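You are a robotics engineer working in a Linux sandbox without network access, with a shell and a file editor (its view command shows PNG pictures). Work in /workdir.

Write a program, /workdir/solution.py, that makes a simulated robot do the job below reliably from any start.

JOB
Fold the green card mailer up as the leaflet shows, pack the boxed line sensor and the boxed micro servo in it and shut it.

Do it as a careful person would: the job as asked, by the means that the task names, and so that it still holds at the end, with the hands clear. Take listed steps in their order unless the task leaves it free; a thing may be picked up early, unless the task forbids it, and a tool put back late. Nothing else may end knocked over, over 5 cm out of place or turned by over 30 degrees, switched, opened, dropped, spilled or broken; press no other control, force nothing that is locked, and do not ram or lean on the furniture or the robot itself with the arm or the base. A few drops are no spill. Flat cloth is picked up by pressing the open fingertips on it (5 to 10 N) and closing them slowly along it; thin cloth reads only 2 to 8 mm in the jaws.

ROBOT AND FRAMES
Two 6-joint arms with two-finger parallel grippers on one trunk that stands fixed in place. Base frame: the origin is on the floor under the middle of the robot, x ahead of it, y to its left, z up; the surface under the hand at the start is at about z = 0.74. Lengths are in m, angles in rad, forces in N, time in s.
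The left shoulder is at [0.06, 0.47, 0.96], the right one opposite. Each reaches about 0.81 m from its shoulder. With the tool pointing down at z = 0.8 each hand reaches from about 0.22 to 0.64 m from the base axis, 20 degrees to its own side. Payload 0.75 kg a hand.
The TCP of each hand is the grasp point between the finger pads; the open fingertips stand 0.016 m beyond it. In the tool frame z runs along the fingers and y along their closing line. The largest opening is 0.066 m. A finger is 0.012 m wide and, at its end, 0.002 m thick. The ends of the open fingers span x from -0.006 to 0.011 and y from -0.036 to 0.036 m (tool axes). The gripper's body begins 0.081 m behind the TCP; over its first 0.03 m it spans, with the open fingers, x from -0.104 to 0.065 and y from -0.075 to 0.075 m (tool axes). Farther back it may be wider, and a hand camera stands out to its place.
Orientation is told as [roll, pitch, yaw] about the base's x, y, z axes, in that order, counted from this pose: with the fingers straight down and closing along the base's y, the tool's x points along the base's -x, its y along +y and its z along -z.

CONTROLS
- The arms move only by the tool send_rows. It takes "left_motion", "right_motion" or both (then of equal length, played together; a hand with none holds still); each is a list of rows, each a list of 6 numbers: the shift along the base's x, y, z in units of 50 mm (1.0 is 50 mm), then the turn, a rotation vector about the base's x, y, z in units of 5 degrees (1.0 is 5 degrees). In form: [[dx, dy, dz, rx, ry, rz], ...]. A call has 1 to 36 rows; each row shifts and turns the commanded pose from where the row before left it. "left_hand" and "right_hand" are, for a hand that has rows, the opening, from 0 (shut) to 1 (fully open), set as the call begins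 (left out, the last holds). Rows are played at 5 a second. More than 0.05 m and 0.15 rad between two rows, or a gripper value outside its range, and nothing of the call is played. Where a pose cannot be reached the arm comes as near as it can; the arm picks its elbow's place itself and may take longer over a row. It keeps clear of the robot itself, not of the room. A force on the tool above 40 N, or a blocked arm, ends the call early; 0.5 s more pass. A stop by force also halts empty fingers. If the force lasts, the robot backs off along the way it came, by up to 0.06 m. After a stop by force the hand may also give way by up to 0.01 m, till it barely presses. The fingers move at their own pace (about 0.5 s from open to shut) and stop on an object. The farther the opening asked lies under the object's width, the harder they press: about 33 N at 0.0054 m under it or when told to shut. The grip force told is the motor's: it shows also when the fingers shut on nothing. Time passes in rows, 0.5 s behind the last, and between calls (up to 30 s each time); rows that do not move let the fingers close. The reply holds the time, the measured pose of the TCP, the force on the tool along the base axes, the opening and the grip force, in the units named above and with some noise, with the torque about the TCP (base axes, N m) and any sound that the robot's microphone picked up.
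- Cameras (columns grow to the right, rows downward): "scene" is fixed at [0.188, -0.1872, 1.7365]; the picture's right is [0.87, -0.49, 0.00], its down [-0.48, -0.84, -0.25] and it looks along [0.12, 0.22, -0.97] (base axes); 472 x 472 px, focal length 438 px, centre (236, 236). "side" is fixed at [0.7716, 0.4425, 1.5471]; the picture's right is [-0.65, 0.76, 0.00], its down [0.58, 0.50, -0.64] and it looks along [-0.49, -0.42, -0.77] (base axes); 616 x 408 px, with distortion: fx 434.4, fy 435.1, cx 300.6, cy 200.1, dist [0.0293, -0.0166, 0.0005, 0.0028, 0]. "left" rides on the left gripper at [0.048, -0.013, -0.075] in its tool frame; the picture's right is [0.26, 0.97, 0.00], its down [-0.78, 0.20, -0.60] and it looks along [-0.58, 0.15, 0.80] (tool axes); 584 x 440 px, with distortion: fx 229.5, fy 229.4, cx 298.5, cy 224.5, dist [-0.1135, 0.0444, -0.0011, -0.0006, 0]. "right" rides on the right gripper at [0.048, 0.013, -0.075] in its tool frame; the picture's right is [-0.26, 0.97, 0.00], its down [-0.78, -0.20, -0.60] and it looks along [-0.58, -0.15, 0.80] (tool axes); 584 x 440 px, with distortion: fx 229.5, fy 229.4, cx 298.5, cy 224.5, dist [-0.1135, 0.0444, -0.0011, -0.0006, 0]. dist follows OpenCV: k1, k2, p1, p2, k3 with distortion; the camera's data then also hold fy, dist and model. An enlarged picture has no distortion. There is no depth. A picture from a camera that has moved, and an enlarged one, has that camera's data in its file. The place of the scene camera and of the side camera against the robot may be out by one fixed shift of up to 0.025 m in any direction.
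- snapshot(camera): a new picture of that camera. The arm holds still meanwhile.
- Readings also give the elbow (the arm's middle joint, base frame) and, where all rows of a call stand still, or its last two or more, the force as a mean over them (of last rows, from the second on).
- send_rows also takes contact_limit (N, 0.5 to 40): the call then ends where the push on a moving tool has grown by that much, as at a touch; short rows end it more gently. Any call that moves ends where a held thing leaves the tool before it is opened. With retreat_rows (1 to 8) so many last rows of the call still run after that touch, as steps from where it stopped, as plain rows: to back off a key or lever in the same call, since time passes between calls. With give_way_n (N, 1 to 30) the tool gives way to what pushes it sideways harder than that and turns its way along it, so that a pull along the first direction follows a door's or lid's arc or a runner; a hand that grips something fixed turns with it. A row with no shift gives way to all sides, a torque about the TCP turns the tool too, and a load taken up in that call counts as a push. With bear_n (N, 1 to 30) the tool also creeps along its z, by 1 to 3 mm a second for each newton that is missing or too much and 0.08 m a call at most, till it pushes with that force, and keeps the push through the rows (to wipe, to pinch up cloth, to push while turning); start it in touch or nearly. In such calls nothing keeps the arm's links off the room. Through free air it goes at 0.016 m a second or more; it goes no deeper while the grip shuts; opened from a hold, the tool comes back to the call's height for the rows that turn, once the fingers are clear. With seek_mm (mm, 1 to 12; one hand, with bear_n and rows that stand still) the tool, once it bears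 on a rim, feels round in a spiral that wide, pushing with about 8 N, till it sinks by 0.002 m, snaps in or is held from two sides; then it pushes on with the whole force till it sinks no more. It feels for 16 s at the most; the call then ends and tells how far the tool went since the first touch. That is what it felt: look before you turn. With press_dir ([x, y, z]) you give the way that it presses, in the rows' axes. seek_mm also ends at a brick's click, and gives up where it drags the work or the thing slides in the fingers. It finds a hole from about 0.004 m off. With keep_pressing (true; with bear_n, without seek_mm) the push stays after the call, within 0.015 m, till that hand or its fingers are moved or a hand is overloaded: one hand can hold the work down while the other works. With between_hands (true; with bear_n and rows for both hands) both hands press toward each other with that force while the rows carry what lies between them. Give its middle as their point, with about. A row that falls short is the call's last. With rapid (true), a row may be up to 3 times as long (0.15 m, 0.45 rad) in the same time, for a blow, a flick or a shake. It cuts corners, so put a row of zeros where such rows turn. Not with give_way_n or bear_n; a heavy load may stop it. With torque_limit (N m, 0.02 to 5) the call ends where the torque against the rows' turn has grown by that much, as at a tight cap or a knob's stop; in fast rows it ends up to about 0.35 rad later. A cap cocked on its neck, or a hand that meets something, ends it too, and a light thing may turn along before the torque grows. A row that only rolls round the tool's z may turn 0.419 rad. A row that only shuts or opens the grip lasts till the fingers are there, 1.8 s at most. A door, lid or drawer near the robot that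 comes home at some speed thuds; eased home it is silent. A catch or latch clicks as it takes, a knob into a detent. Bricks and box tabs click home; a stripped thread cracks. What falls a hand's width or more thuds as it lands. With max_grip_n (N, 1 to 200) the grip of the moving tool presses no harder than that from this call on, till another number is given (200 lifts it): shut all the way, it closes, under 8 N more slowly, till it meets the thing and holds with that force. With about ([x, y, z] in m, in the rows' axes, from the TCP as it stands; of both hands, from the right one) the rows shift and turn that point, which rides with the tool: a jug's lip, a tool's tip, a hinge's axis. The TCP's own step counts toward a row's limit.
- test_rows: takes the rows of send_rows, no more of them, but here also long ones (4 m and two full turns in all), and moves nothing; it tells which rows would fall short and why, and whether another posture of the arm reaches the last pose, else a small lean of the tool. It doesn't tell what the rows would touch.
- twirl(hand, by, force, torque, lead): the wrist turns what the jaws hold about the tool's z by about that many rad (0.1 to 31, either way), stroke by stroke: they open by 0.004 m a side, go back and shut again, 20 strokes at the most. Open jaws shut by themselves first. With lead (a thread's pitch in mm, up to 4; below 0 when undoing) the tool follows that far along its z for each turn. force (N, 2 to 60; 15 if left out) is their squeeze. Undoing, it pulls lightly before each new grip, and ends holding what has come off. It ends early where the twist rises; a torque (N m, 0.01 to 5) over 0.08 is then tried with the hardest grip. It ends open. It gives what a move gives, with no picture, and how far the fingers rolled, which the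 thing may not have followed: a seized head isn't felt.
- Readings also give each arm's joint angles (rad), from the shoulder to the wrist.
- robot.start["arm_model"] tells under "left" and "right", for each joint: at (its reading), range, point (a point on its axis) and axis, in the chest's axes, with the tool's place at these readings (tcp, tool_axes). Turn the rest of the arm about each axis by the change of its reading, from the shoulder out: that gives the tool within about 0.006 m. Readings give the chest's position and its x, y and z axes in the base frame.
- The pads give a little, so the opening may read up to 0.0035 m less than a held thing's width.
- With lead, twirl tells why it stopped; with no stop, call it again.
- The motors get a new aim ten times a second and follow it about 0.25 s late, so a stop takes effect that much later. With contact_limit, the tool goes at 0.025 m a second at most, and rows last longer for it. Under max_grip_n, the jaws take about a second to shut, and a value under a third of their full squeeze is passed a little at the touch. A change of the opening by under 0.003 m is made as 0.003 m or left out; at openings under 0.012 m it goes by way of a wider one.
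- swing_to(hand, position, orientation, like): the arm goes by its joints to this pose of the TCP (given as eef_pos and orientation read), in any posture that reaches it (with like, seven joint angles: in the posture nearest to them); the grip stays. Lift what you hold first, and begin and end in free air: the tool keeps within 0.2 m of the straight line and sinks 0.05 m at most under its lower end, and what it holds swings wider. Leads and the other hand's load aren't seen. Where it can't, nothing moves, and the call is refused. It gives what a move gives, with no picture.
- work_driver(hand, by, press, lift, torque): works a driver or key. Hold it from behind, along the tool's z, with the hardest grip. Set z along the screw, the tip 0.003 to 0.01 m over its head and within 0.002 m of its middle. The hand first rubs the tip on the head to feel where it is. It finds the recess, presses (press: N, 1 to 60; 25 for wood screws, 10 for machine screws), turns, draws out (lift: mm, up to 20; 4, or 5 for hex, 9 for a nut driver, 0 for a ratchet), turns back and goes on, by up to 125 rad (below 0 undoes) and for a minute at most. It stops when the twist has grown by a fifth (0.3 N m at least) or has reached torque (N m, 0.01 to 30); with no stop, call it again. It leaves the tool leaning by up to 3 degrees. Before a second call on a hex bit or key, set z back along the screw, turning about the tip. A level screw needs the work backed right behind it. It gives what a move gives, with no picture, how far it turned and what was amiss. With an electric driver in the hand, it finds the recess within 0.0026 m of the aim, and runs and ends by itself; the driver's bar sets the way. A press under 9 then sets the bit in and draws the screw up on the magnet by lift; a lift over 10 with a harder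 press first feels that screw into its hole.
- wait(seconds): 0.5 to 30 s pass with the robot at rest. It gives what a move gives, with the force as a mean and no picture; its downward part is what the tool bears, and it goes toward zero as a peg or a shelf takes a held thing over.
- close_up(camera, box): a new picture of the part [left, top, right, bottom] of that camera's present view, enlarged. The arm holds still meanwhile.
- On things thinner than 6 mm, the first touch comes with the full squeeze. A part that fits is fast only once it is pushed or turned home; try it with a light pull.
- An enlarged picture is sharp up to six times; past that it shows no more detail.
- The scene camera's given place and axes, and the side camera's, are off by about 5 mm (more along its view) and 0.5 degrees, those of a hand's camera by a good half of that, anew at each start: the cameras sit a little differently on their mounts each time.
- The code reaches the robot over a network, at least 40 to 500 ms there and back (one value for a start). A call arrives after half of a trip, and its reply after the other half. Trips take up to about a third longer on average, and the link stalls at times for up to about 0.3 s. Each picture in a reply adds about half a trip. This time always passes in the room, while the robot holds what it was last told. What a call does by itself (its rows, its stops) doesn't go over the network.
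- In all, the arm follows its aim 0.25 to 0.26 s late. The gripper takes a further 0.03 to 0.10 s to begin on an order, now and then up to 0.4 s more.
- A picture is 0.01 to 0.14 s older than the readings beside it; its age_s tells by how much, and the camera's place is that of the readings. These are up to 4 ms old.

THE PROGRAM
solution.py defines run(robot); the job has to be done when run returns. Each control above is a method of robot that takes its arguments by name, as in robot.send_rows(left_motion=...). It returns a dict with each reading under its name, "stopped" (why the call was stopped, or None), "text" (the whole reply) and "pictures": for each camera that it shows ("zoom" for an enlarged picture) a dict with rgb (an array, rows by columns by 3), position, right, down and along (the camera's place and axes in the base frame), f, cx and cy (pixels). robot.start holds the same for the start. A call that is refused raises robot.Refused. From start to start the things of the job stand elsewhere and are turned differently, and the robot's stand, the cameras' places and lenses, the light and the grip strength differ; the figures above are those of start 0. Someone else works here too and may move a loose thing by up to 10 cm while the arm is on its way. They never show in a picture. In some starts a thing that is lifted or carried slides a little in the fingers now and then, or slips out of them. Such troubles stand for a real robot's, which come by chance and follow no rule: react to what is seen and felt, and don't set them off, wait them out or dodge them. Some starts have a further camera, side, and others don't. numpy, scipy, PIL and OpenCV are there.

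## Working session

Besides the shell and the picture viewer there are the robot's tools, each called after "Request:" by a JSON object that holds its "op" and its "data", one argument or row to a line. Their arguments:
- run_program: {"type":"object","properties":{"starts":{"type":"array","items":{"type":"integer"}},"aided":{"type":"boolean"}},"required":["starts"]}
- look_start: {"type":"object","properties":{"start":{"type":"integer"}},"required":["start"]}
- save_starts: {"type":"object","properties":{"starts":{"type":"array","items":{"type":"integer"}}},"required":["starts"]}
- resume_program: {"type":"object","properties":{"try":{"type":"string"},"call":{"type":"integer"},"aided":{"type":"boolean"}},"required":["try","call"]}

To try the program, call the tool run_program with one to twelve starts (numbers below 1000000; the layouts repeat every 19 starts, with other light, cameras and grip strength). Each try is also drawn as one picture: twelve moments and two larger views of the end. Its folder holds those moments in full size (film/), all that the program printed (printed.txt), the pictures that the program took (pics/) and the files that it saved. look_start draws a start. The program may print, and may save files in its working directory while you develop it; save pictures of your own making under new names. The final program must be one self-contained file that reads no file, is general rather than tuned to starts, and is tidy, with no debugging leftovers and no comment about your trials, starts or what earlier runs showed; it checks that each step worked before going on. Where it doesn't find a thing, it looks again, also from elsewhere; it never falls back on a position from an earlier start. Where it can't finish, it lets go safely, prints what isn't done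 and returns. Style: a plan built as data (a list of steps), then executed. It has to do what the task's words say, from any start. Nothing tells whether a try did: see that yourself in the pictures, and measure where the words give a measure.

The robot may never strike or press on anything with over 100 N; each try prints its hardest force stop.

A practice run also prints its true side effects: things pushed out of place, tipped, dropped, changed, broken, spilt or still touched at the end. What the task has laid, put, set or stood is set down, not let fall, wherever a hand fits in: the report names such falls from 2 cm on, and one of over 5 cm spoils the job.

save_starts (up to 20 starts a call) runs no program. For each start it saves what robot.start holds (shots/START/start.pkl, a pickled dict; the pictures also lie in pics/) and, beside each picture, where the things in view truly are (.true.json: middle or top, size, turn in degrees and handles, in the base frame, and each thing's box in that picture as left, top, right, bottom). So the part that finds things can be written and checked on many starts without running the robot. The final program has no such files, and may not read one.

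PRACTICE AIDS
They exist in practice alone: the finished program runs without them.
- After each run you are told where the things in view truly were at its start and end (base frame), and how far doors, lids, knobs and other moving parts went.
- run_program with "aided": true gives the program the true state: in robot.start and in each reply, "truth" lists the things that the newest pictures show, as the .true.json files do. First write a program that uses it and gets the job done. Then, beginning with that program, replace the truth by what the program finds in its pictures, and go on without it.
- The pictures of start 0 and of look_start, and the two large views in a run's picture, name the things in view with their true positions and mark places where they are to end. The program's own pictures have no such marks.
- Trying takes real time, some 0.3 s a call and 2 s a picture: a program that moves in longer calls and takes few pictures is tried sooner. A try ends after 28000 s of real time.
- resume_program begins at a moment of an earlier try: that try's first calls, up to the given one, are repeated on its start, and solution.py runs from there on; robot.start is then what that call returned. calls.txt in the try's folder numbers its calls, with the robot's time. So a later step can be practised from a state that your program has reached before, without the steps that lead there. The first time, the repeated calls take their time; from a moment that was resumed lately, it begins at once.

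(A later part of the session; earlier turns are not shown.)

View /workdir/w/m1.png

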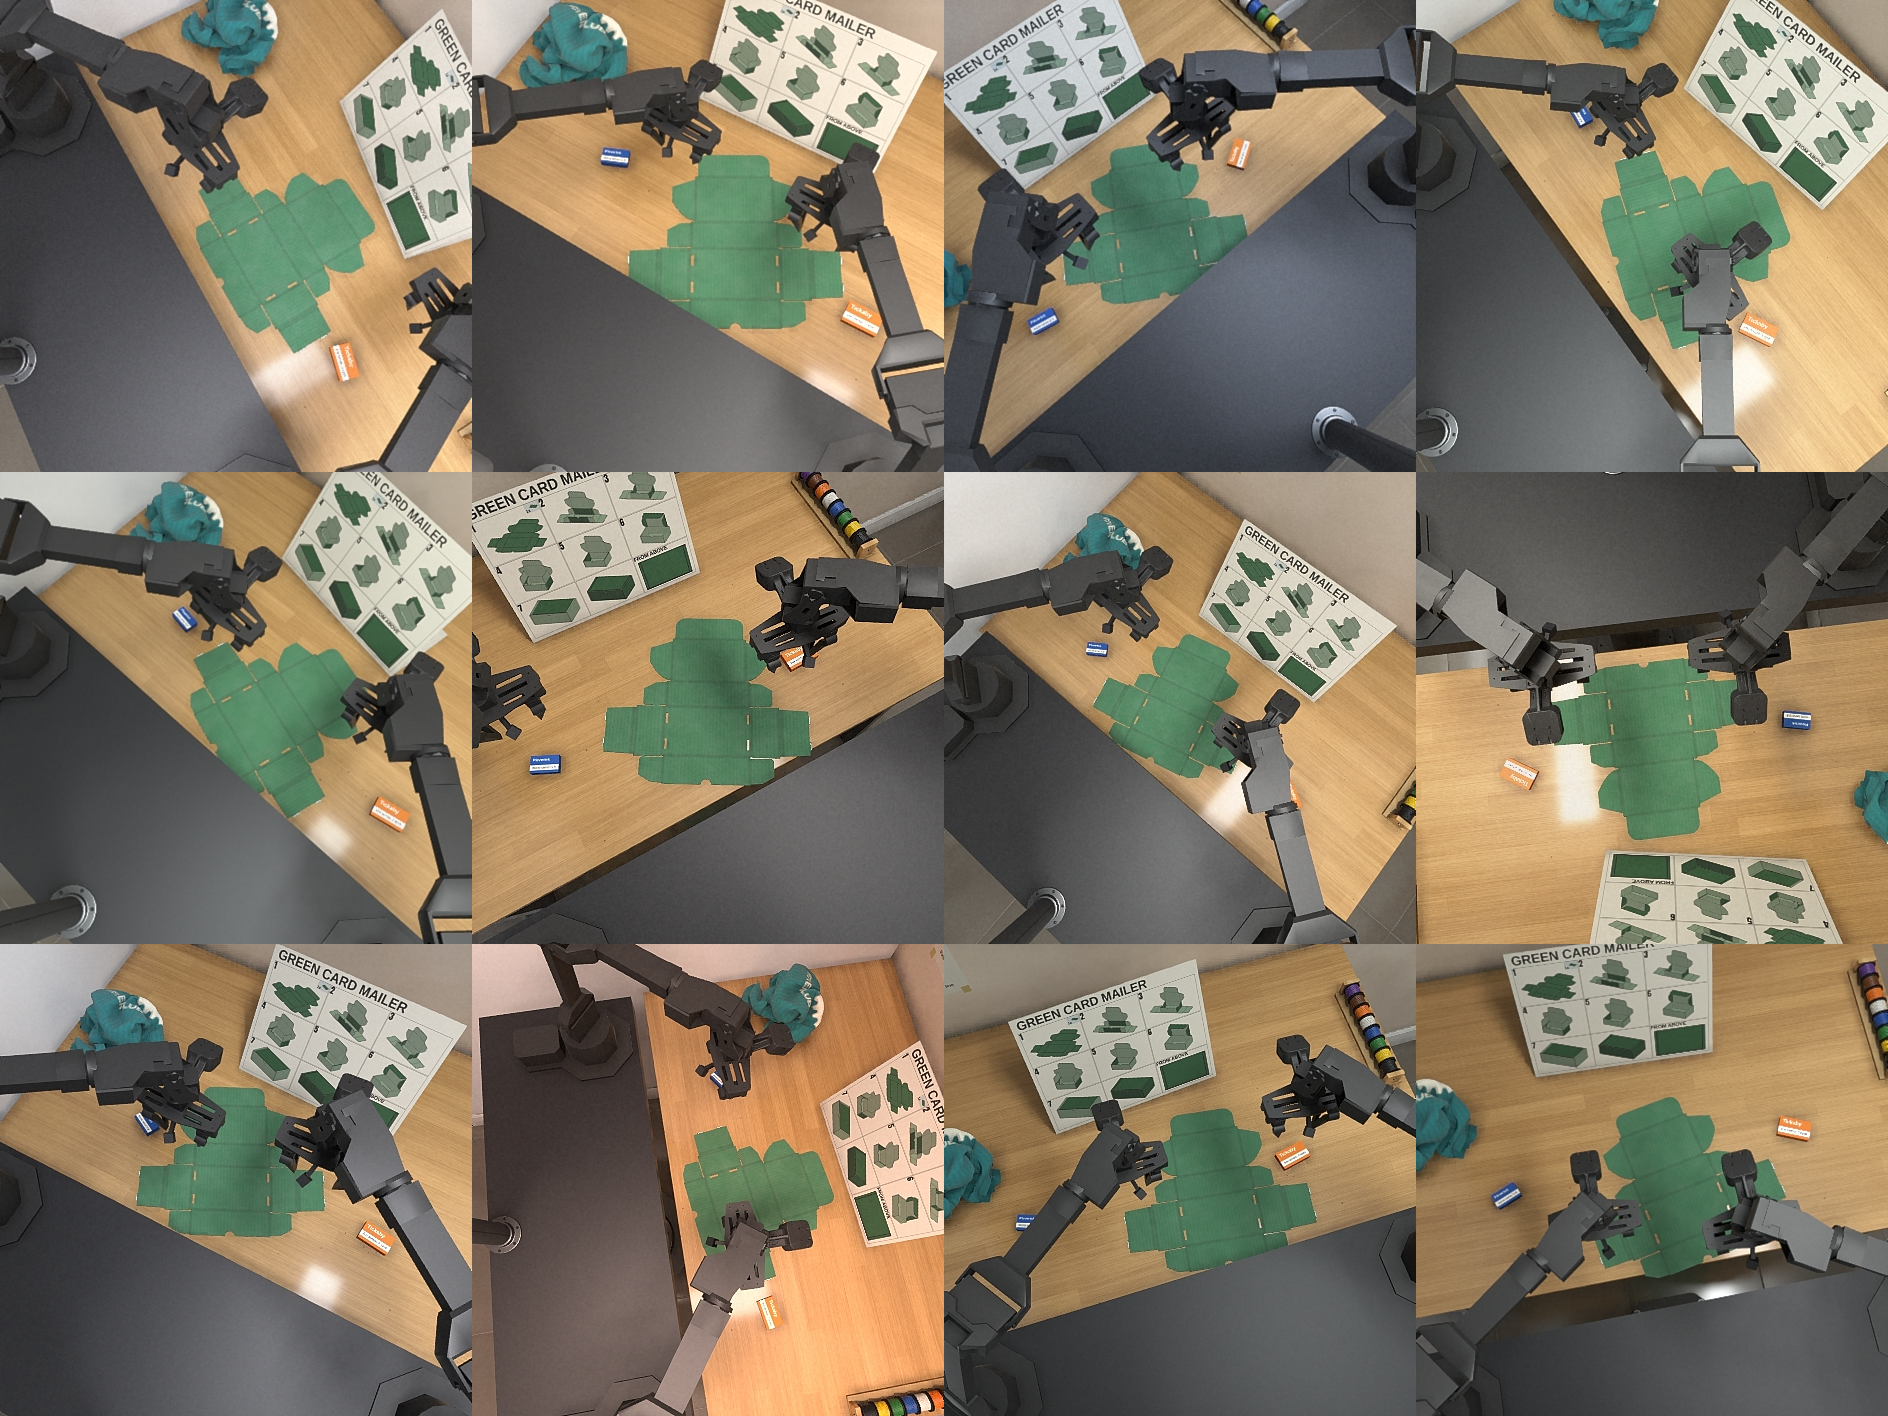

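View /workdir/w/m2.png

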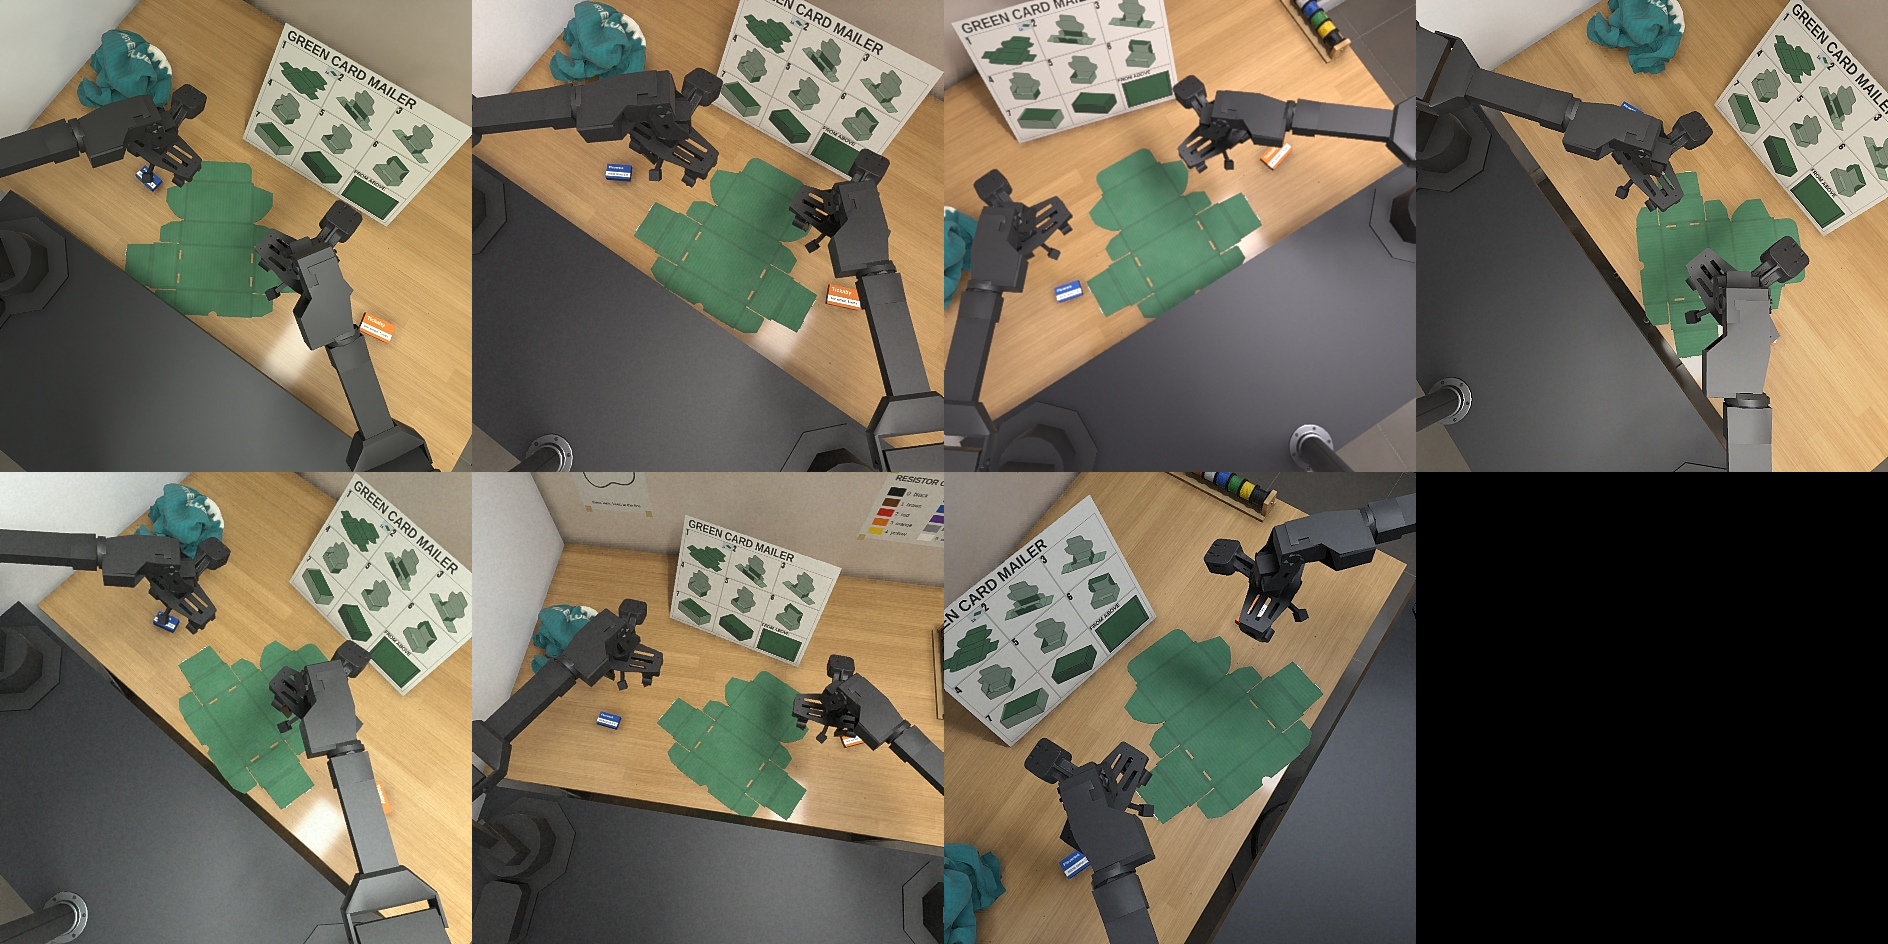

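```bash
cd /workdir; cat > solution.py <<'EOF'
import numpy as np, json, cv2
def run(robot):
    print(robot.start.keys())
    print(json.dumps(robot.start.get('truth'))[:8000])
    r=robot.send_rows(left_motion=[[0,0.5,0,0,0,0]]*8, right_motion=[[0,-0.5,0,0,0,0]]*8)
    print(r['text']); print(r.keys(), r['pictures'].keys())
    def z(cam,box,n):
        r=robot.close_up(camera=cam,box=box)
        p=r['pictures']['zoom']
        print(n,p['rgb'].shape,{k:v for k,v in p.items() if k!='rgb'})
        cv2.imwrite(n+'.png',p['rgb'][:,:,::-1])
    r=robot.snapshot(camera='scene')
    print(r['text']); print(r.keys())
    print(json.dumps(r.get('truth'))[:8000])
    z('scene',[200,30,380,210],'z_leaf')
    for i in range(3):
        for j in range(3):
            x=205+j*48-i*6; y=55+i*28+j*14
            z('scene',[x,y,x+64,y+64],f'z_l{i}{j}')
    z('scene',[175,185,345,355],'z_blank')
EOF
```

```text
(no output)
```

Request:
{"op": "run_program", "data": {
  "starts": [17],
  "aided": true
}}

```text
start 17: the program ran to its end; ended at 5 s after 13 calls; force stops 0; side effects: none; picture: runs/002_start17/film.png
truly, at the start (base frame, m): green card mailer middle [0.357, 0.042, 0.741], turned -119.0 degrees; boxed line sensor middle [0.459, -0.289, 0.748], turned -67.0 degrees; green card mailer inside top [0.361, 0.04, 0.743], turned -119.0 degrees; boxed micro servo middle [0.404, 0.387, 0.748], turned -97.0 degrees; green card mailer right back ear middle [0.375, -0.097, 0.741], turned to 0.0 degrees (shut 90.0, open 0.0); green card mailer right lid wing middle [0.453, -0.129, 0.741], turned to 0.0 degrees (shut 90.0, open 0.0); green card mailer right wall top middle [0.282, -0.095, 0.741], turned to 0.0 degrees (shut 90.0, open 0.0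); green card mailer right outer wall middle [0.298, -0.066, 0.741], turned to -0.0 degrees (shut 90.0, open 0.0); green card mailer right inner wall middle [0.267, -0.123, 0.741], turned to 0.0 degrees (shut 90.0, open 0.0); green card mailer back wall middle [0.431, 0.002, 0.741], turned to -0.0 degrees (shut 90.0, open 0.0); green card mailer lid middle [0.502, -0.038, 0.741], turned to -0.0 degrees (shut 90.0, open 0.0); green card mailer left inner wall middle [0.448, 0.207, 0.741], turned to 0.0 degrees (shut 90.0, open 0.0); green card mailer tuck flap middle [0.571, -0.075, 0.741], turned to -0.0 degrees (shut 90.0, open 0.0); green card mailer left wall top middle [0.432, 0.179, 0.741], turned to 0.0 degrees (shut 90.0, open 0.0); green card mailer right front ear middle [0.231, -0.018, 0.741], turned to -0.0 degrees (shut 90.0, open 0.0); green card mailer left outer wall middle [0.416, 0.15, 0.741], turned to -0.0 degrees (shut 90.0, open 0.0)
truly, at the end (base frame, m): green card mailer middle [0.357, 0.042, 0.741], turned -119.0 degrees; boxed line sensor middle [0.459, -0.289, 0.748], turned -67.0 degrees; green card mailer inside top [0.361, 0.04, 0.743], turned -119.0 degrees; boxed micro servo middle [0.404, 0.387, 0.748], turned -97.0 degrees; green card mailer right lid wing middle [0.453, -0.129, 0.741], turned to 0.0 degrees (shut 90.0, open 0.0); teal club t-shirt middle [0.631, 0.552, 0.783], its own corners (two of the hem, then the upper outer ends) [[0.625, 0.677, 0.749], [0.647, 0.532, 0.742], [0.526, 0.649, 0.743], [0.694, 0.634, 0.741]], the middle of its top edge [0.603, 0.422, 0.751], 13% lying open; green card mailer right back ear middle [0.375, -0.097, 0.741], turned to 0.0 degrees (shut 90.0, open 0.0); green card mailer right inner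 wall middle [0.267, -0.123, 0.741], turned to 0.0 degrees (shut 90.0, open 0.0); green card mailer right wall top middle [0.282, -0.095, 0.741], turned to 0.0 degrees (shut 90.0, open 0.0); green card mailer right outer wall middle [0.298, -0.066, 0.741], turned to -0.0 degrees (shut 90.0, open 0.0); green card mailer left inner wall middle [0.448, 0.207, 0.741], turned to 0.0 degrees (shut 90.0, open 0.0); green card mailer tuck flap middle [0.571, -0.075, 0.741], turned to -0.0 degrees (shut 90.0, open 0.0); green card mailer lid middle [0.502, -0.038, 0.741], turned to -0.0 degrees (shut 90.0, open 0.0); green card mailer left wall top middle [0.432, 0.179, 0.741], turned to 0.0 degrees (shut 90.0, open 0.0); green card mailer back wall middle [0.431, 0.002, 0.741], turned to -0.0 degrees (shut 90.0, open 0.0); green card mailer left front ear middle [0.34, 0.181, 0.741], turned to -0.0 degrees (shut 90.0, open 0.0)
truly, parts that move: green card mailer right back ear turns from 90 (shut) to 0 (open) degrees: 0 at the start, 0 to 0 on the way, 0 at the end; green card mailer right lid wing turns from 90 (shut) to 0 (open) degrees: 0 at the start, 0 to 0 on the way, 0 at the end; green card mailer right wall top turns from 90 (shut) to 0 (open) degrees: 0 at the start, 0 to 0 on the way, 0 at the end; green card mailer right outer wall turns from 90 (shut) to 0 (open) degrees: -0 at the start, -0 to -0 on the way, -0 at the end; green card mailer right inner wall turns from 90 (shut) to 0 (open) degrees: 0 at the start, 0 to 0 on the way, 0 at the end; green card mailer back wall turns from 90 (shut) to 0 (open) degrees: -0 at the start, -0 to -0 on the way, -0 at the end; green card mailer lid turns from 90 (shut) to 0 (open) degrees: -0 at the start, -0 to -0 on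 the way, -0 at the end; green card mailer left inner wall turns from 90 (shut) to 0 (open) degrees: 0 at the start, 0 to 0 on the way, 0 at the end
05]), 'right': array([ 0.1505, -0.9886,  0.    ]), 'down': array([-0.9268, -0.1411, -0.3482]), 'along': array([ 0.3442,  0.0524, -0.9374]), 'f': 2815.0, 'cx': 228.6, 'cy': 1334.9, 'age_s': 0.116}
z_l01 (472, 472, 3) {'position': array([0.1071, 0.0555, 1.7605]), 'right': array([ 0.1505, -0.9886,  0.    ]), 'down': array([-0.9268, -0.1411, -0.3482]), 'along': array([ 0.3442,  0.0524, -0.9374]), 'f': 2815.0, 'cx': -125.4, 'cy': 1231.6, 'age_s': 0.105}
z_l02 (472, 472, 3) {'position': array([0.1071, 0.0555, 1.7605]), 'right': array([ 0.1505, -0.9886,  0.    ]), 'down': array([-0.9268, -0.1411, -0.3482]), 'along': array([ 0.3442,  0.0524, -0.9374]), 'f': 2815.0, 'cx': -479.4, 'cy': 1128.4, 'age_s': 0.085}
z_l10 (472, 472, 3) {'position': array([0.1071, 0.0555, 1.7605]), 'right': array([ 0.1505, -0.9886,  0.    ]), 'down': array([-0.9268, -0.1411, -0.3482]), 'along': array([ 0.3442,  0.0524, -0.9374]), 'f': 2815.0, 'cx': 272.9, 'cy': 1128.4, 'age_s': 0.074}
z_l11 (472, 472, 3) {'position': array([0.1071, 0.0555, 1.7605]), 'right': array([ 0.1505, -0.9886,  0.    ]), 'down': array([-0.9268, -0.1411, -0.3482]), 'along': array([ 0.3442,  0.0524, -0.9374]), 'f': 2815.0, 'cx': -81.1, 'cy': 1025.1, 'age_s': 0.11}
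z_l12 (472, 472, 3) {'position': array([0.1071, 0.0555, 1.7605]), 'right': array([ 0.1505, -0.9886,  0.    ]), 'down': array([-0.9268, -0.1411, -0.3482]), 'along': array([ 0.3442,  0.0524, -0.9374]), 'f': 2815.0, 'cx': -435.1, 'cy': 921.9, 'age_s': 0.089}
z_l20 (472, 472, 3) {'position': array([0.1071, 0.0555, 1.7605]), 'right': array([ 0.1505, -0.9886,  0.    ]), 'down': array([-0.9268, -0.1411, -0.3482]), 'along': array([ 0.3442,  0.0524, -0.9374]), 'f': 2815.0, 'cx': 317.1, 'cy': 921.9, 'age_s': 0.078}
z_l21 (472, 472, 3) {'position': array([0.1071, 0.0555, 1.7605]), 'right': array([ 0.1505, -0.9886,  0.    ]), 'down': array([-0.9268, -0.1411, -0.3482]), 'along': array([ 0.3442,  0.0524, -0.9374]), 'f': 2815.0, 'cx': -36.9, 'cy': 818.6, 'age_s': 0.067}
z_l22 (472, 472, 3) {'position': array([0.1071, 0.0555, 1.7605]), 'right': array([ 0.1505, -0.9886,  0.    ]), 'down': array([-0.9268, -0.1411, -0.3482]), 'along': array([ 0.3442,  0.0524, -0.9374]), 'f': 2815.0, 'cx': -390.9, 'cy': 715.4, 'age_s': 0.103}
z_blank (472, 472, 3) {'position': array([0.1071, 0.0555, 1.7605]), 'right': array([ 0.1505, -0.9886,  0.    ]), 'down': array([-0.9268, -0.1411, -0.3482]), 'along': array([ 0.3442,  0.0524, -0.9374]), 'f': 1059.8, 'cx': 169.4, 'cy': 141.6, 'age_s': 0.093}
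```

```bash
cd /workdir; ls -R runs/002_start17 | head -80; cat runs/002_start17/calls.txt; head -c 9000 runs/002_start17/printed.txt; cd runs/002_start17; python3 -c "
import cv2,numpy as np,glob
f=lambda n: cv2.imread(glob.glob('**/'+n+'.png',recursive=True)[0])
cv2.imwrite('/workdir/w/leaf.png',np.vstack([np.hstack([f(f'z_l{i}{j}') for j in range(3)]) for i in range(3)]))
cv2.imwrite('/workdir/w/blank.png',cv2.resize(np.hstack([f('z_leaf'),f('z_blank')]),None,fx=2,fy=2,interpolation=cv2.INTER_CUBIC))
"
```

```text
runs/002_start17:
calls.txt
film
film.png
pics
printed.txt
solution.py
z_blank.png
z_l00.png
z_l01.png
z_l02.png
z_l10.png
z_l11.png
z_l12.png
z_l20.png
z_l21.png
z_l22.png
z_leaf.png

runs/002_start17/film:
00_0s.png
01_0s.png
02_0s.png
03_2s.png
04_2s.png
05_2s.png
06_2s.png
07_2s.png
08_2s.png
09_5s.png
10_5s.png
11_5s.png

runs/002_start17/pics:
000_left.json
000_left.png
000_right.json
000_right.png
000_scene.json
000_scene.png
000_side.json
000_side.png
002_scene.json
002_scene.png
003_zoom.json
003_zoom.png
004_zoom.json
004_zoom.png
005_zoom.json
005_zoom.png
006_zoom.json
006_zoom.png
007_zoom.json
007_zoom.png
008_zoom.json
008_zoom.png
009_zoom.json
009_zoom.png
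010_zoom.json
010_zoom.png
011_zoom.json
011_zoom.png
012_zoom.json
012_zoom.png
013_zoom.json
013_zoom.png
1 2.3 s send_rows
2 2.4 s snapshot
3 2.6 s close_up
4 2.8 s close_up
5 3.0 s close_up
6 3.1 s close_up
7 3.3 s close_up
8 3.5 s close_up
9 3.7 s close_up
10 3.9 s close_up
11 4.1 s close_up
12 4.2 s close_up
13 4.4 s close_up
dict_keys(['stopped', 'text', 'time_s', 'left_eef_pos', 'left_orientation', 'left_wrist_force', 'left_wrist_torque', 'left_grip_width', 'left_gripper_force', 'left_joint angles', 'left_elbow', 'right_eef_pos', 'right_orientation', 'right_wrist_force', 'right_wrist_torque', 'right_grip_width', 'right_gripper_force', 'right_joint angles', 'right_elbow', 'chest position', 'chest axes', 'truth', 'pictures', 'arm_model'])
[{"name": "green card mailer", "centre": [0.357, 0.042, 0.741], "size": [0.186, 0.108, 0.003], "yaw": -119.0, "tilt": 0, "foot_top_z": [0.74, 0.743]}, {"name": "boxed line sensor", "centre": [0.459, -0.289, 0.748], "size": [0.072, 0.044, 0.016], "yaw": -67.0, "tilt": 0, "foot_top_z": [0.74, 0.756]}, {"name": "green card mailer inside", "top": [0.361, 0.04, 0.743], "size": [0.142, 0.081], "yaw": -119.0}, {"name": "boxed micro servo", "centre": [0.404, 0.387, 0.748], "size": [0.058, 0.036, 0.017], "yaw": -97.0, "tilt": 0, "foot_top_z": [0.74, 0.757]}, {"name": "green card mailer right back ear", "centre": [0.375, -0.097, 0.741], "handles": [[0.363, -0.111, 0.741]], "moves": "turns", "axis": [-0.88, 0.48, 0.0], "pivot": [0.388, -0.077, 0.741], "now": 0.0, "shut_open": [90.0, 0.0]}, {"name": "green card mailer right lid wing", "centre": [0.453, -0.129, 0.741], "handles": [[0.453, -0.152, 0.741]], "moves": "turns", "axis": [-0.88, 0.48, 0.0], "pivot": [0.462, -0.109, 0.741], "now": 0.0, "shut_open": [90.0, 0.0]}, {"name": "green card mailer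 right wall top", "centre": [0.282, -0.095, 0.741], "moves": "turns", "axis": [-0.88, 0.48, 0.0], "pivot": [0.284, -0.092, 0.741], "now": 0.0, "shut_open": [90.0, 0.0]}, {"name": "green card mailer right outer wall", "centre": [0.298, -0.066, 0.741], "moves": "turns", "axis": [-0.88, 0.48, 0.0], "pivot": [0.312, -0.04, 0.741], "now": -0.0, "shut_open": [90.0, 0.0]}, {"name": "green card mailer right inner wall", "centre": [0.267, -0.123, 0.741], "handles": [[0.257, -0.142, 0.741]], "moves": "turns", "axis": [-0.88, 0.48, 0.0], "pivot": [0.281, -0.098, 0.741], "now": 0.0, "shut_open": [90.0, 0.0]}, {"name": "green card mailer back wall", "centre": [0.431, 0.002, 0.741], "moves": "turns", "axis": [-0.48, -0.88, 0.0], "pivot": [0.405, 0.016, 0.741], "now": -0.0, "shut_open": [90.0, 0.0]}, {"name": "green card mailer lid", "centre": [0.502, -0.038, 0.741], "moves": "turns", "axis": [-0.48, -0.88, 0.0], "pivot": [0.456, -0.012, 0.741], "now": -0.0, "shut_open": [90.0, 0.0]}, {"name": "green card mailer left inner wall", "centre": [0.448, 0.207, 0.741], "handles": [[0.458, 0.226, 0.741]], "moves": "turns", "axis": [0.88, -0.48, 0.0], "pivot": [0.434, 0.181, 0.741], "now": 0.0, "shut_open": [90.0, 0.0]}, {"name": "green card mailer tuck flap", "centre": [0.571, -0.075, 0.741], "handles": [[0.587, -0.084, 0.741]], "moves": "turns", "axis": [-0.48, -0.88, 0.0], "pivot": [0.548, -0.063, 0.741], "now": -0.0, "shut_open": [90.0, 0.0]}, {"name": "green card mailer left wall top", "centre": [0.432, 0.179, 0.741], "moves": "turns", "axis": [0.88, -0.48, 0.0], "pivot": [0.431, 0.175, 0.741], "now": 0.0, "shut_open": [90.0, 0.0]}, {"name": "green card mailer right front ear", "centre": [0.231, -0.018, 0.741], "handles": [[0.225, -0.036, 0.741]], "moves": "turns", "axis": [-0.88, 0.48, 0.0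], "pivot": [0.24, 0.004, 0.741], "now": -0.0, "shut_open": [90.0, 0.0]}, {"name": "green card mailer left outer wall", "centre": [0.416, 0.15, 0.741], "moves": "turns", "axis": [0.88, -0.48, 0.0], "pivot": [0.402, 0.124, 0.741], "now": -0.0, "shut_open": [90.0, 0.0]}]
time_s: 2.3
left_eef_pos: [0.4263, 0.4769, 1.0168]
left_orientation: [-0.003, 0.026, 0.0]
left_wrist_force: [2.8, -0.9, 1.3]
left_wrist_torque: [0.0, -0.01, 0.04]
left_grip_width: 0.066
left_gripper_force: 0.1
left_joint angles: [-0.021, 0.049, 0.0, 1.656, 0.003, 1.463, -0.023]
left_elbow: [0.1339, 0.4718, 1.2569]
right_eef_pos: [0.3916, -0.3381, 0.9696]
right_orientation: [-0.007, 0.026, 0.003]
right_wrist_force: [3.7, 1.7, -0.4]
right_wrist_torque: [-0.03, 0.03, -0.04]
right_grip_width: 0.066
right_gripper_force: 0.0
right_joint angles: [0.377, 0.052, 0.0, 1.813, 0.003, 1.304, 0.372]
right_elbow: [0.1299, -0.4419, 1.2559]
left joints allow a turn about the tool's z of: [2.967, -2.967]
right joints allow a turn about the tool's z of: [2.618, -3.316]
chest position: [-0.0, -0.0001, 0.9599]
chest axes: [[1.0, 0.0, 0.0], [0.0, 1.0, 0.0], [0.0, 0.0, 1.0]]
dict_keys(['stopped', 'text', 'time_s', 'left_eef_pos', 'left_orientation', 'left_wrist_force', 'left_wrist_torque', 'left_grip_width', 'left_gripper_force', 'left_joint angles', 'left_elbow', 'right_eef_pos', 'right_orientation', 'right_wrist_force', 'right_wrist_torque', 'right_grip_width', 'right_gripper_force', 'right_joint angles', 'right_elbow', "left joints allow a turn about the tool's z of", "right joints allow a turn about the tool's z of", 'chest position', 'chest axes', 'truth', 'pictures']) dict_keys([])
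taken
dict_keys(['stopped', 'text', 'taken', 'truth', 'pictures'])
[{"name": "green card mailer", "centre": [0.357, 0.042, 0.741], "size": [0.186, 0.108, 0.003], "yaw": -119.0, "tilt": 0, "foot_top_z": [0.74, 0.743]}, {"name": "boxed line sensor", "centre": [0.459, -0.289, 0.748], "size": [0.072, 0.044, 0.016], "yaw": -67.0, "tilt": 0, "foot_top_z": [0.74, 0.756]}, {"name": "green card mailer inside", "top": [0.361, 0.04, 0.743], "size": [0.142, 0.081], "yaw": -119.0}, {"name": "boxed micro servo", "centre": [0.404, 0.387, 0.748], "size": [0.058, 0.036, 0.017], "yaw": -97.0, "tilt": 0, "foot_top_z": [0.74, 0.757]}, {"name": "green card mailer right lid wing", "centre": [0.453, -0.129, 0.741], "handles": [[0.453, -0.152, 0.741]], "moves": "turns", "axis": [-0.88, 0.48, 0.0], "pivot": [0.462, -0.109, 0.741], "now": 0.0, "shut_open": [90.0, 0.0]}, {"name": "teal club t-shirt", "centre": [0.631, 0.552, 0.783], "corners": [[0.583, 0.427, 0.745], [0.699, 0.464, 0.794], [0.701, 0.665, 0.744], [0.509, 0.629, 0.742]], "top_z": 0.869, "own_corners": [[0.625, 0.677, 0.749], [0.647, 0.532, 0.742], [0.526, 0.649, 0.743], [0.694, 0.634, 0.741]], "lies_open": 0.13, "neck": [0.603, 0.422, 0.751]}, {"name": "green card mailer right back ear", "centre": [0.375, -0.097, 0.741], "handles": [[0.363, -0.111, 0.741]], "moves": "turns", "axis": [-0.88, 0.48, 0.0], "pivot": [0.388, -0.077, 0.741], "now": 0.0, "shut_open": [90.0, 0.0]}, {"name": "green card mailer right inner wall", "centre": [0.267, -0.123, 0.741], "handles": [[0.257, -0.142, 0.741]], "moves": "turns", "axis": [-0.88, 0.48, 0.0], "pivot": [0.281, -0.098, 0.741], "now": 0.0, "shut_open": [90.0, 0.0]}, {"name": "green card mailer right wall top", "centre": [0.282, -0.095, 0.741], "moves": "turns", "axis": [-0.88, 0.48, 0.0], "pivot":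 [0.284, -0.092, 0.741], "now": 0.0, "shut_open": [90.0, 0.0]}, {"name": "green card mailer right outer wall", "centre": [0.298, -0.066, 0.741], "moves": "turns", "axis": [-0.88, 0.48, 0.0], "pivot": [0.312, -0.04, 0.741], "now": -0.0, "shut_open": [90.0, 0.0]}, {"name": "green card mailer left inner wall", "centre": [0.448, 0.207, 0.741], "handles": [[0.458, 0.226, 0.741]], "moves": "turns", "axis": [0.88, -0.48, 0.0], "pivot": [0.434, 0.181, 0.741], "now": 0.0, "shut_open": [90.0, 0.0]}, {"name": "green card mailer tuck flap", "centre": [0.571, -0.075, 0.741], "handles": [[0.587, -0.084, 0.741]], "moves": "turns", "axis": [-0.48, -0.88, 0.0], "pivot": [0.548, -0.063, 0.741], "now": -0.0, "shut_open": [90.0, 0.0]}, {"name": "green card mailer lid", "centre": [0.502, -0.038, 0.741], "moves": "turns", "axis": [-0.48, -0.88, 0.0], "pivot": [0.456, -0.012, 0.741], "now": -0.0, "shut_open": [90.0, 0.0]}, {"name": "green card mailer left wall top", "centre": [0.432, 0.179, 0.741], "moves": "turns", "axis": [0.88, -0.48, 0.0], "pivot": [0.431, 0.175, 0.741], "now": 0.0, "shut_open": [90.0, 0.0]}, {"name": "green card mailer back wall", "centre": [0.431, 0.002, 0.741], "moves": "turns", "axis": [-0.48, -0.88, 0.0], "pivot": [0.405, 0.016, 0.741], "now": -0.0, "shut_open": [90.0, 0.0]}, {"name": "green card mailer left front ear", "centre": [0.34, 0.181, 0.741], "handles": [[0.352, 0.195, 0.741]], "moves": "turns", "axis": [0.88, -0.48, 0.0], "pivot": [0.327, 0.161, 0.741], "now": -0.0, "shut_open": [90.0, 0.0]}]
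z_leaf (472, 472, 3) {'position': array([0.1071, 0.0555, 1.7605]), 'right': array([ 0.1505, -0.9886,  0.    ]), 'down': array([-0.9268, -0.1411, -0.3482]), 'along': array([ 0.3442,  0.0524, -0.9374]), 'f': 1000.9, 'cx': 94.4, 'cy': 540.2, 'age_s': 0.08}
z_l00 (472, 472, 3) {'position': array([0.1071, 0.0555, 1.7605]), 'right': array([ 0.1505, -0.9886,  0.    ]), 'down': array([-0.9268, -0.1411, -0.3482]), 'along': array([ 0.3442,  0.0524, -0.9374]), 'f': 2815.0, 'cx': 228.6, 'cy': 1334.9, 'age_s': 0.116}
z_l01 (472, 472, 3) {'position': array([0.1071, 0.0555, 1.7605]), 'right': array([ 0.1505, -0.9886,  0.    ]), 'down': array([-0.9268, -0.1411, -0.3482]), 'along': array([ 0.3442,  0.0524, -0.9374]), 'f': 2815.0, 'cx': -125
```

View /workdir/w/leaf.png

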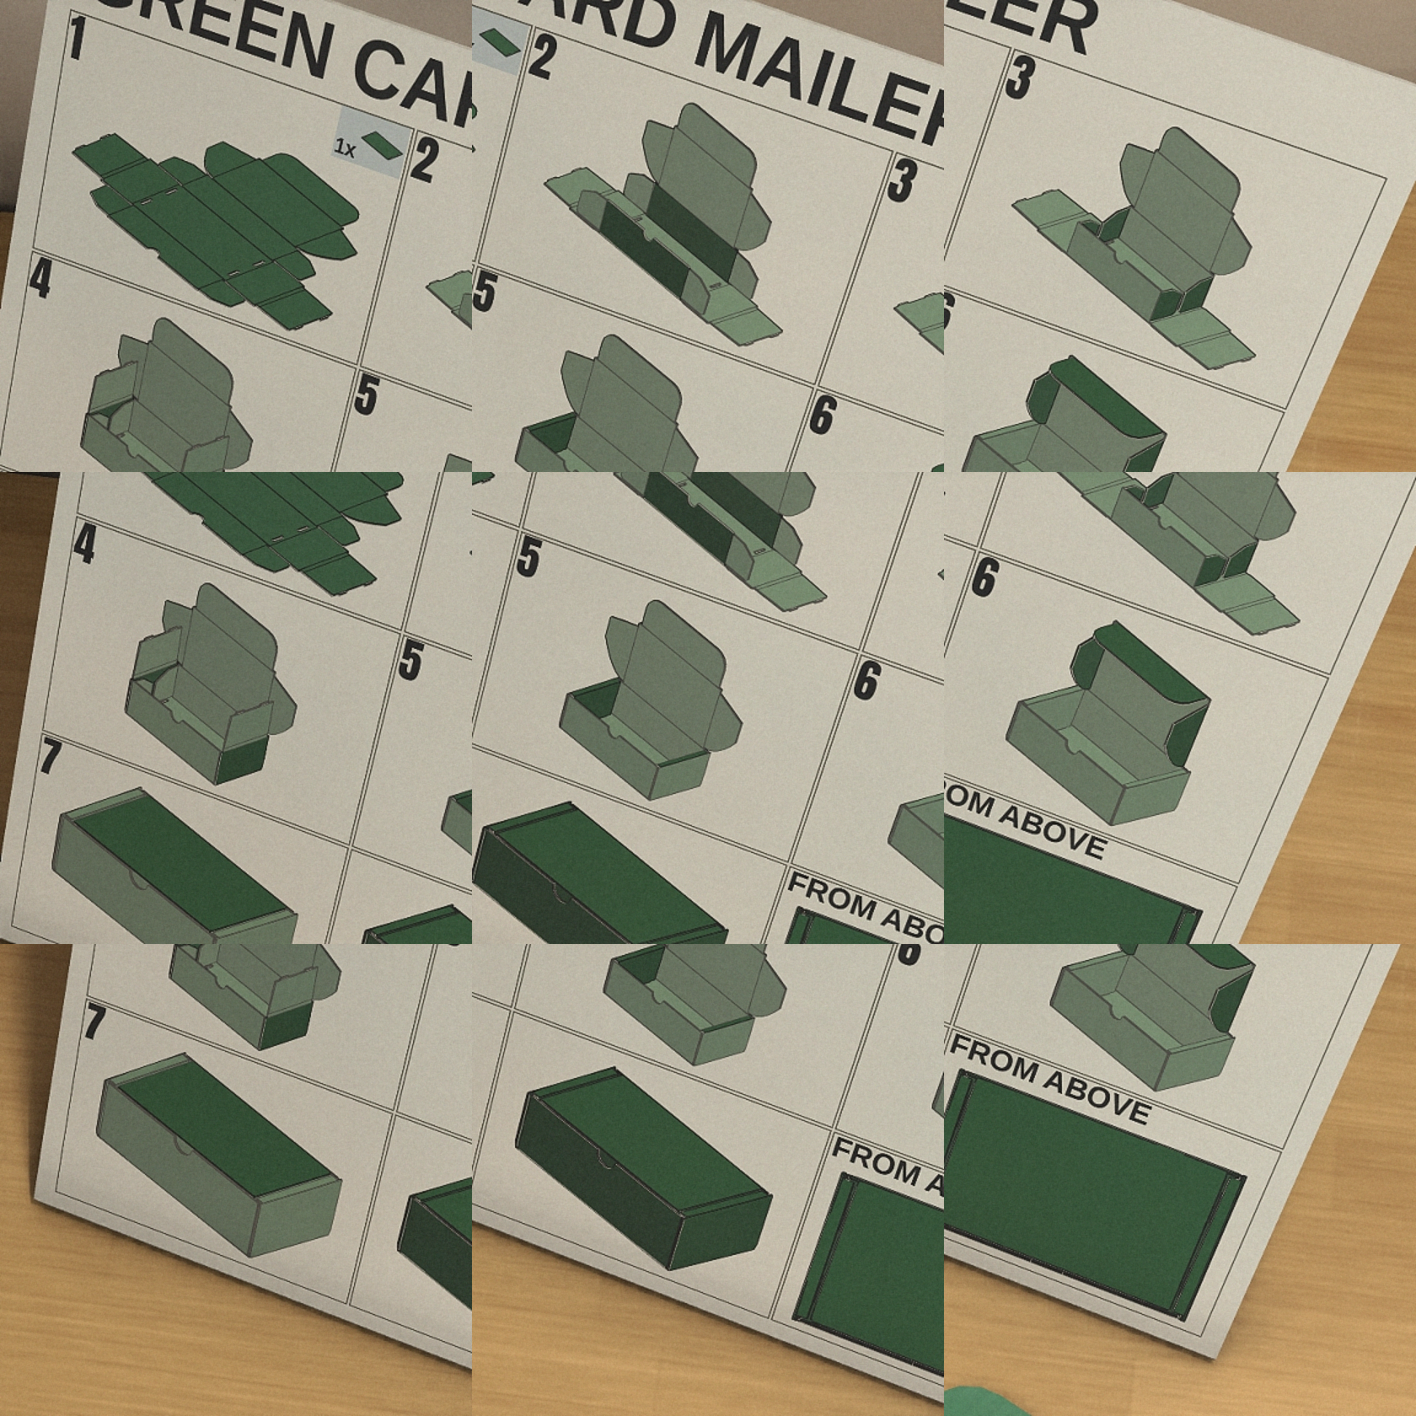

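View /workdir/w/blank.png

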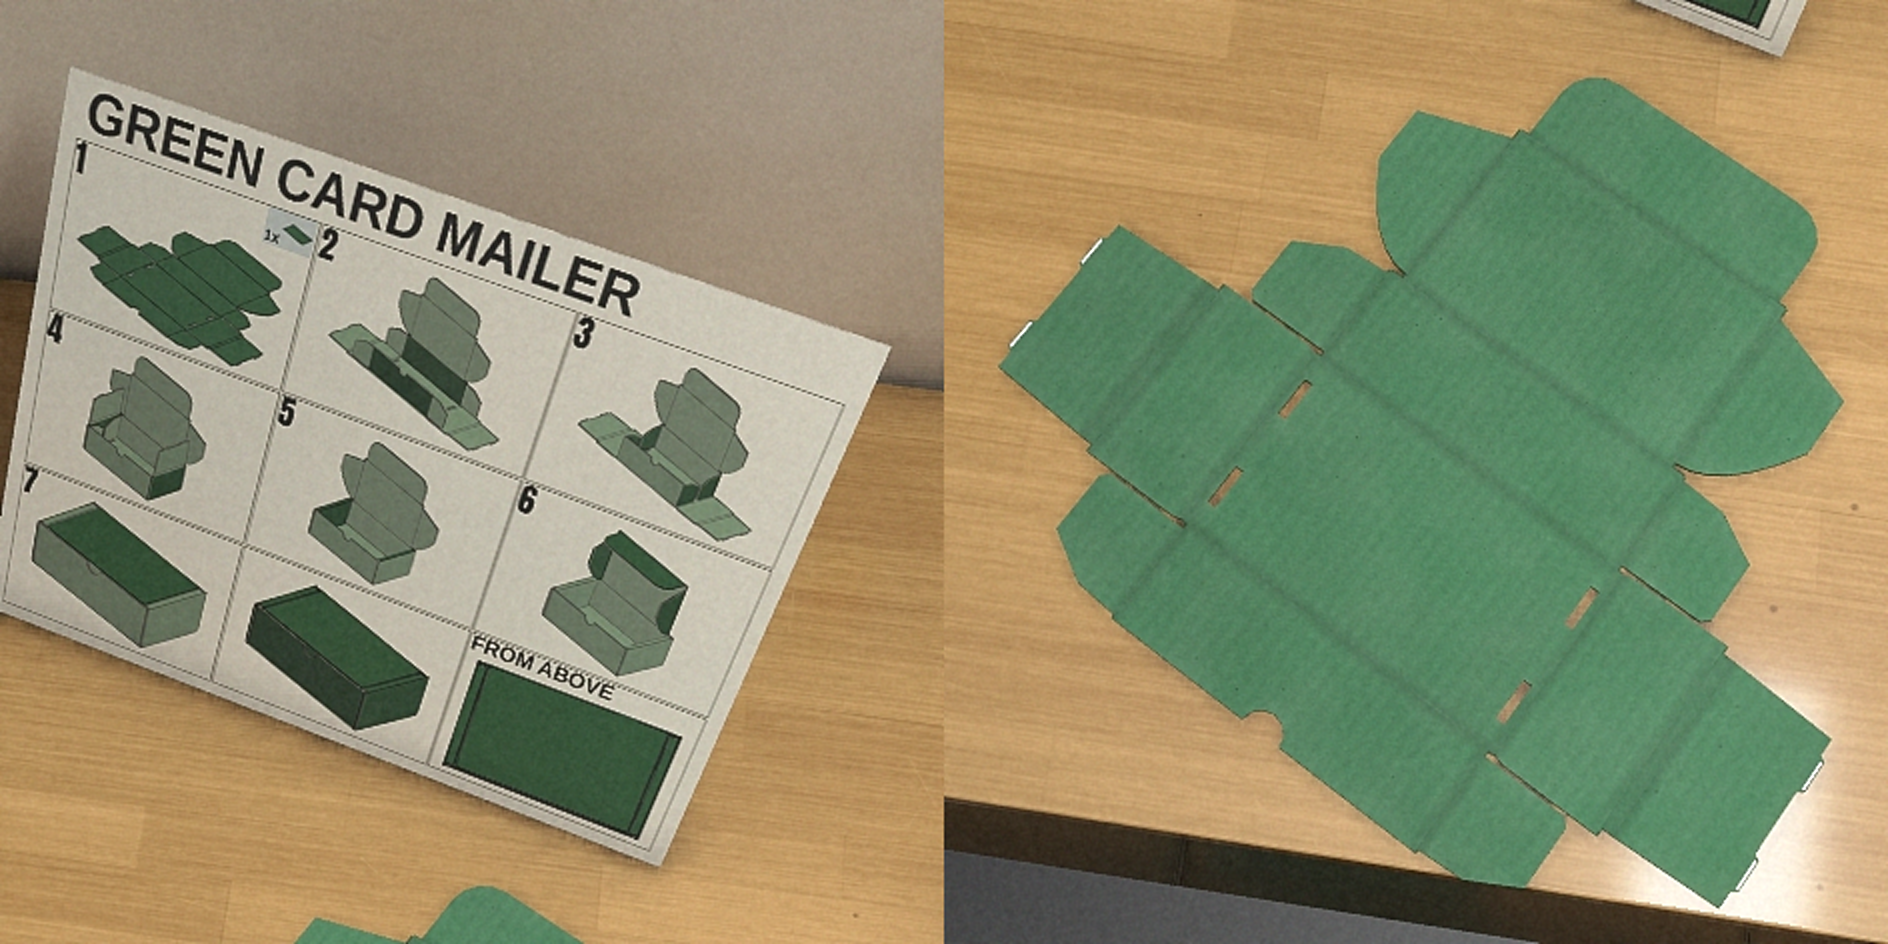

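```bash
cd /workdir
cat > w/base.py <<'EOF'
import numpy as np, json, cv2, time
from scipy.spatial.transform import Rotation as Rot
R0=np.diag([-1.,1,-1])
def rot_of(rpy): return Rot.from_euler('xyz',rpy).as_matrix()@R0
def rpy_of(R): return Rot.from_matrix(R@R0).as_euler('xyz')
def rv(v): return Rot.from_rotvec(v).as_matrix()
def unit(v): v=np.asarray(v,float); return v/np.linalg.norm(v)
def frame(z,y):
    z=unit(z); y=np.asarray(y,float); y=unit(y-z*(y@z)); return np.column_stack([np.cross(y,z),y,z])
def f3(v,n=1): return '['+' '.join(f'{x:.{n}f}' for x in np.ravel(v))+']'
class Bot:
    def __init__(s,robot):
        s.r=robot; s.last=robot.start
        s.cmd={h:s.pose(h) for h in('left','right')}
    def pose(s,h): return np.array(s.last[h+'_eef_pos']),rot_of(s.last[h+'_orientation'])
    def move(s,speed=0.02,turn=0.1,settle=0,**kw):
        paths={h:kw.pop(h) for h in('left','right') if h in kw}
        rows={h:[] for h in paths}
        for k in range(max(len(p) for p in paths.values())):
            seg={}
            for h,p in paths.items():
                P,R=p[min(k,len(p)-1)]
                seg[h]=(np.array(P)-s.cmd[h][0],Rot.from_matrix(R@s.cmd[h][1].T).as_rotvec()); s.cmd[h]=(np.array(P,float),R)
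            n=int(max(1,np.ceil(max(max(np.linalg.norm(d)/speed,np.linalg.norm(w)/turn) for d,w in seg.values()))))
            for h,(d,w) in seg.items(): rows[h]+=[list(d/n/0.05)+list(w/n/np.radians(5))]*n
        for h in rows: rows[h]+=[[0]*6]*settle
        N=len(rows[h])
        for i in range(0,N,36):
            s.last=s.r.send_rows(**{h+'_motion':rows[h][i:i+36] for h in rows},**kw)
            if s.last['stopped']: print('STOPPED',s.last['stopped']); break
        return s.last
    def show(s,h,tag=''):
        p,R=s.pose(h); c,Rc=s.cmd[h]
        print(tag,h,'t',s.last['time_s'],'pos',f3(p*1e3),'err',f3((p-c)*1e3),'rerr',f3(np.degrees(Rot.from_matrix(R@Rc.T).as_rotvec())),'F',s.last[h+'_wrist_force'],'w',s.last[h+'_grip_width'])
def project(c,P):
    d=np.atleast_2d(P)-c['position']; z=d@c['along']; x=d@c['right']/z; y=d@c['down']/z
    if 'dist' in c:
        k1,k2,p1,p2,k3=c['dist']; r2=x*x+y*y; g=1+k1*r2+k2*r2*r2
        x,y=x*g+2*p1*x*y+p2*(r2+2*x*x),y*g+p1*(r2+2*y*y)+2*p2*x*y
    return np.column_stack([c['cx']+c['f']*x,c['cy']+c.get('fy',c['f'])*y])
def zoom(robot,cam,P,size):
    c=robot.start['pictures'][cam]; u,v=project(c,P)[0]; H,W=c['rgb'].shape[:2]
    r=size/2*c['f']/((np.array(P)-c['position'])@c['along']); rx=r*W/H
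    u=np.clip(u,rx,W-rx); v=np.clip(v,r,H-r)
    return robot.close_up(camera=cam,box=[int(u-rx),int(v-r),int(u+rx),int(v+r)])
EOF
cat > w/e1.py <<'EOF'
def run(robot):
    b=Bot(robot); t0=time.time()
    for i in range(3):
        b.move(left=[b.cmd['left']],settle=2); b.show('left','still')
    for d in [(0,0,.002),(0,0,.002),(0,0,.002),(0,0,-.002),(0,0,-.002),(0,0,-.002),(0,.002,0),(0,.002,0),(0,.002,0),(0,-.002,0),(0,-.002,0),(0,-.002,0)]:
        b.move(left=[(b.cmd['left'][0]+d,b.cmd['left'][1])]); b.show('left',str(d))
    b.move(left=[((0.35,0.3,1.0),R0)]); b.show('left')
    P=np.array([0.33,-0.08,1.0])
    for k,(z,y,g) in enumerate([((0.5,0.866,0),(-0.866,0.5,0),1),((0.5,0.866,0),(-0.866,0.5,0),0),((0.5,0.866,0),(0,0,1),0)]):
        b.move(right=[(P,frame(z,y))],right_hand=g,settle=3); b.show('right')
        print(b.last['right_joint angles'])
        zoom(robot,'scene',P-0.04*np.array(z),0.2); zoom(robot,'side',P-0.04*np.array(z),0.2)
    robot.snapshot(camera='right')
    print('real',time.time()-t0)
EOF
cat w/base.py w/e1.py > solution.py
```

```text
(no output)
```

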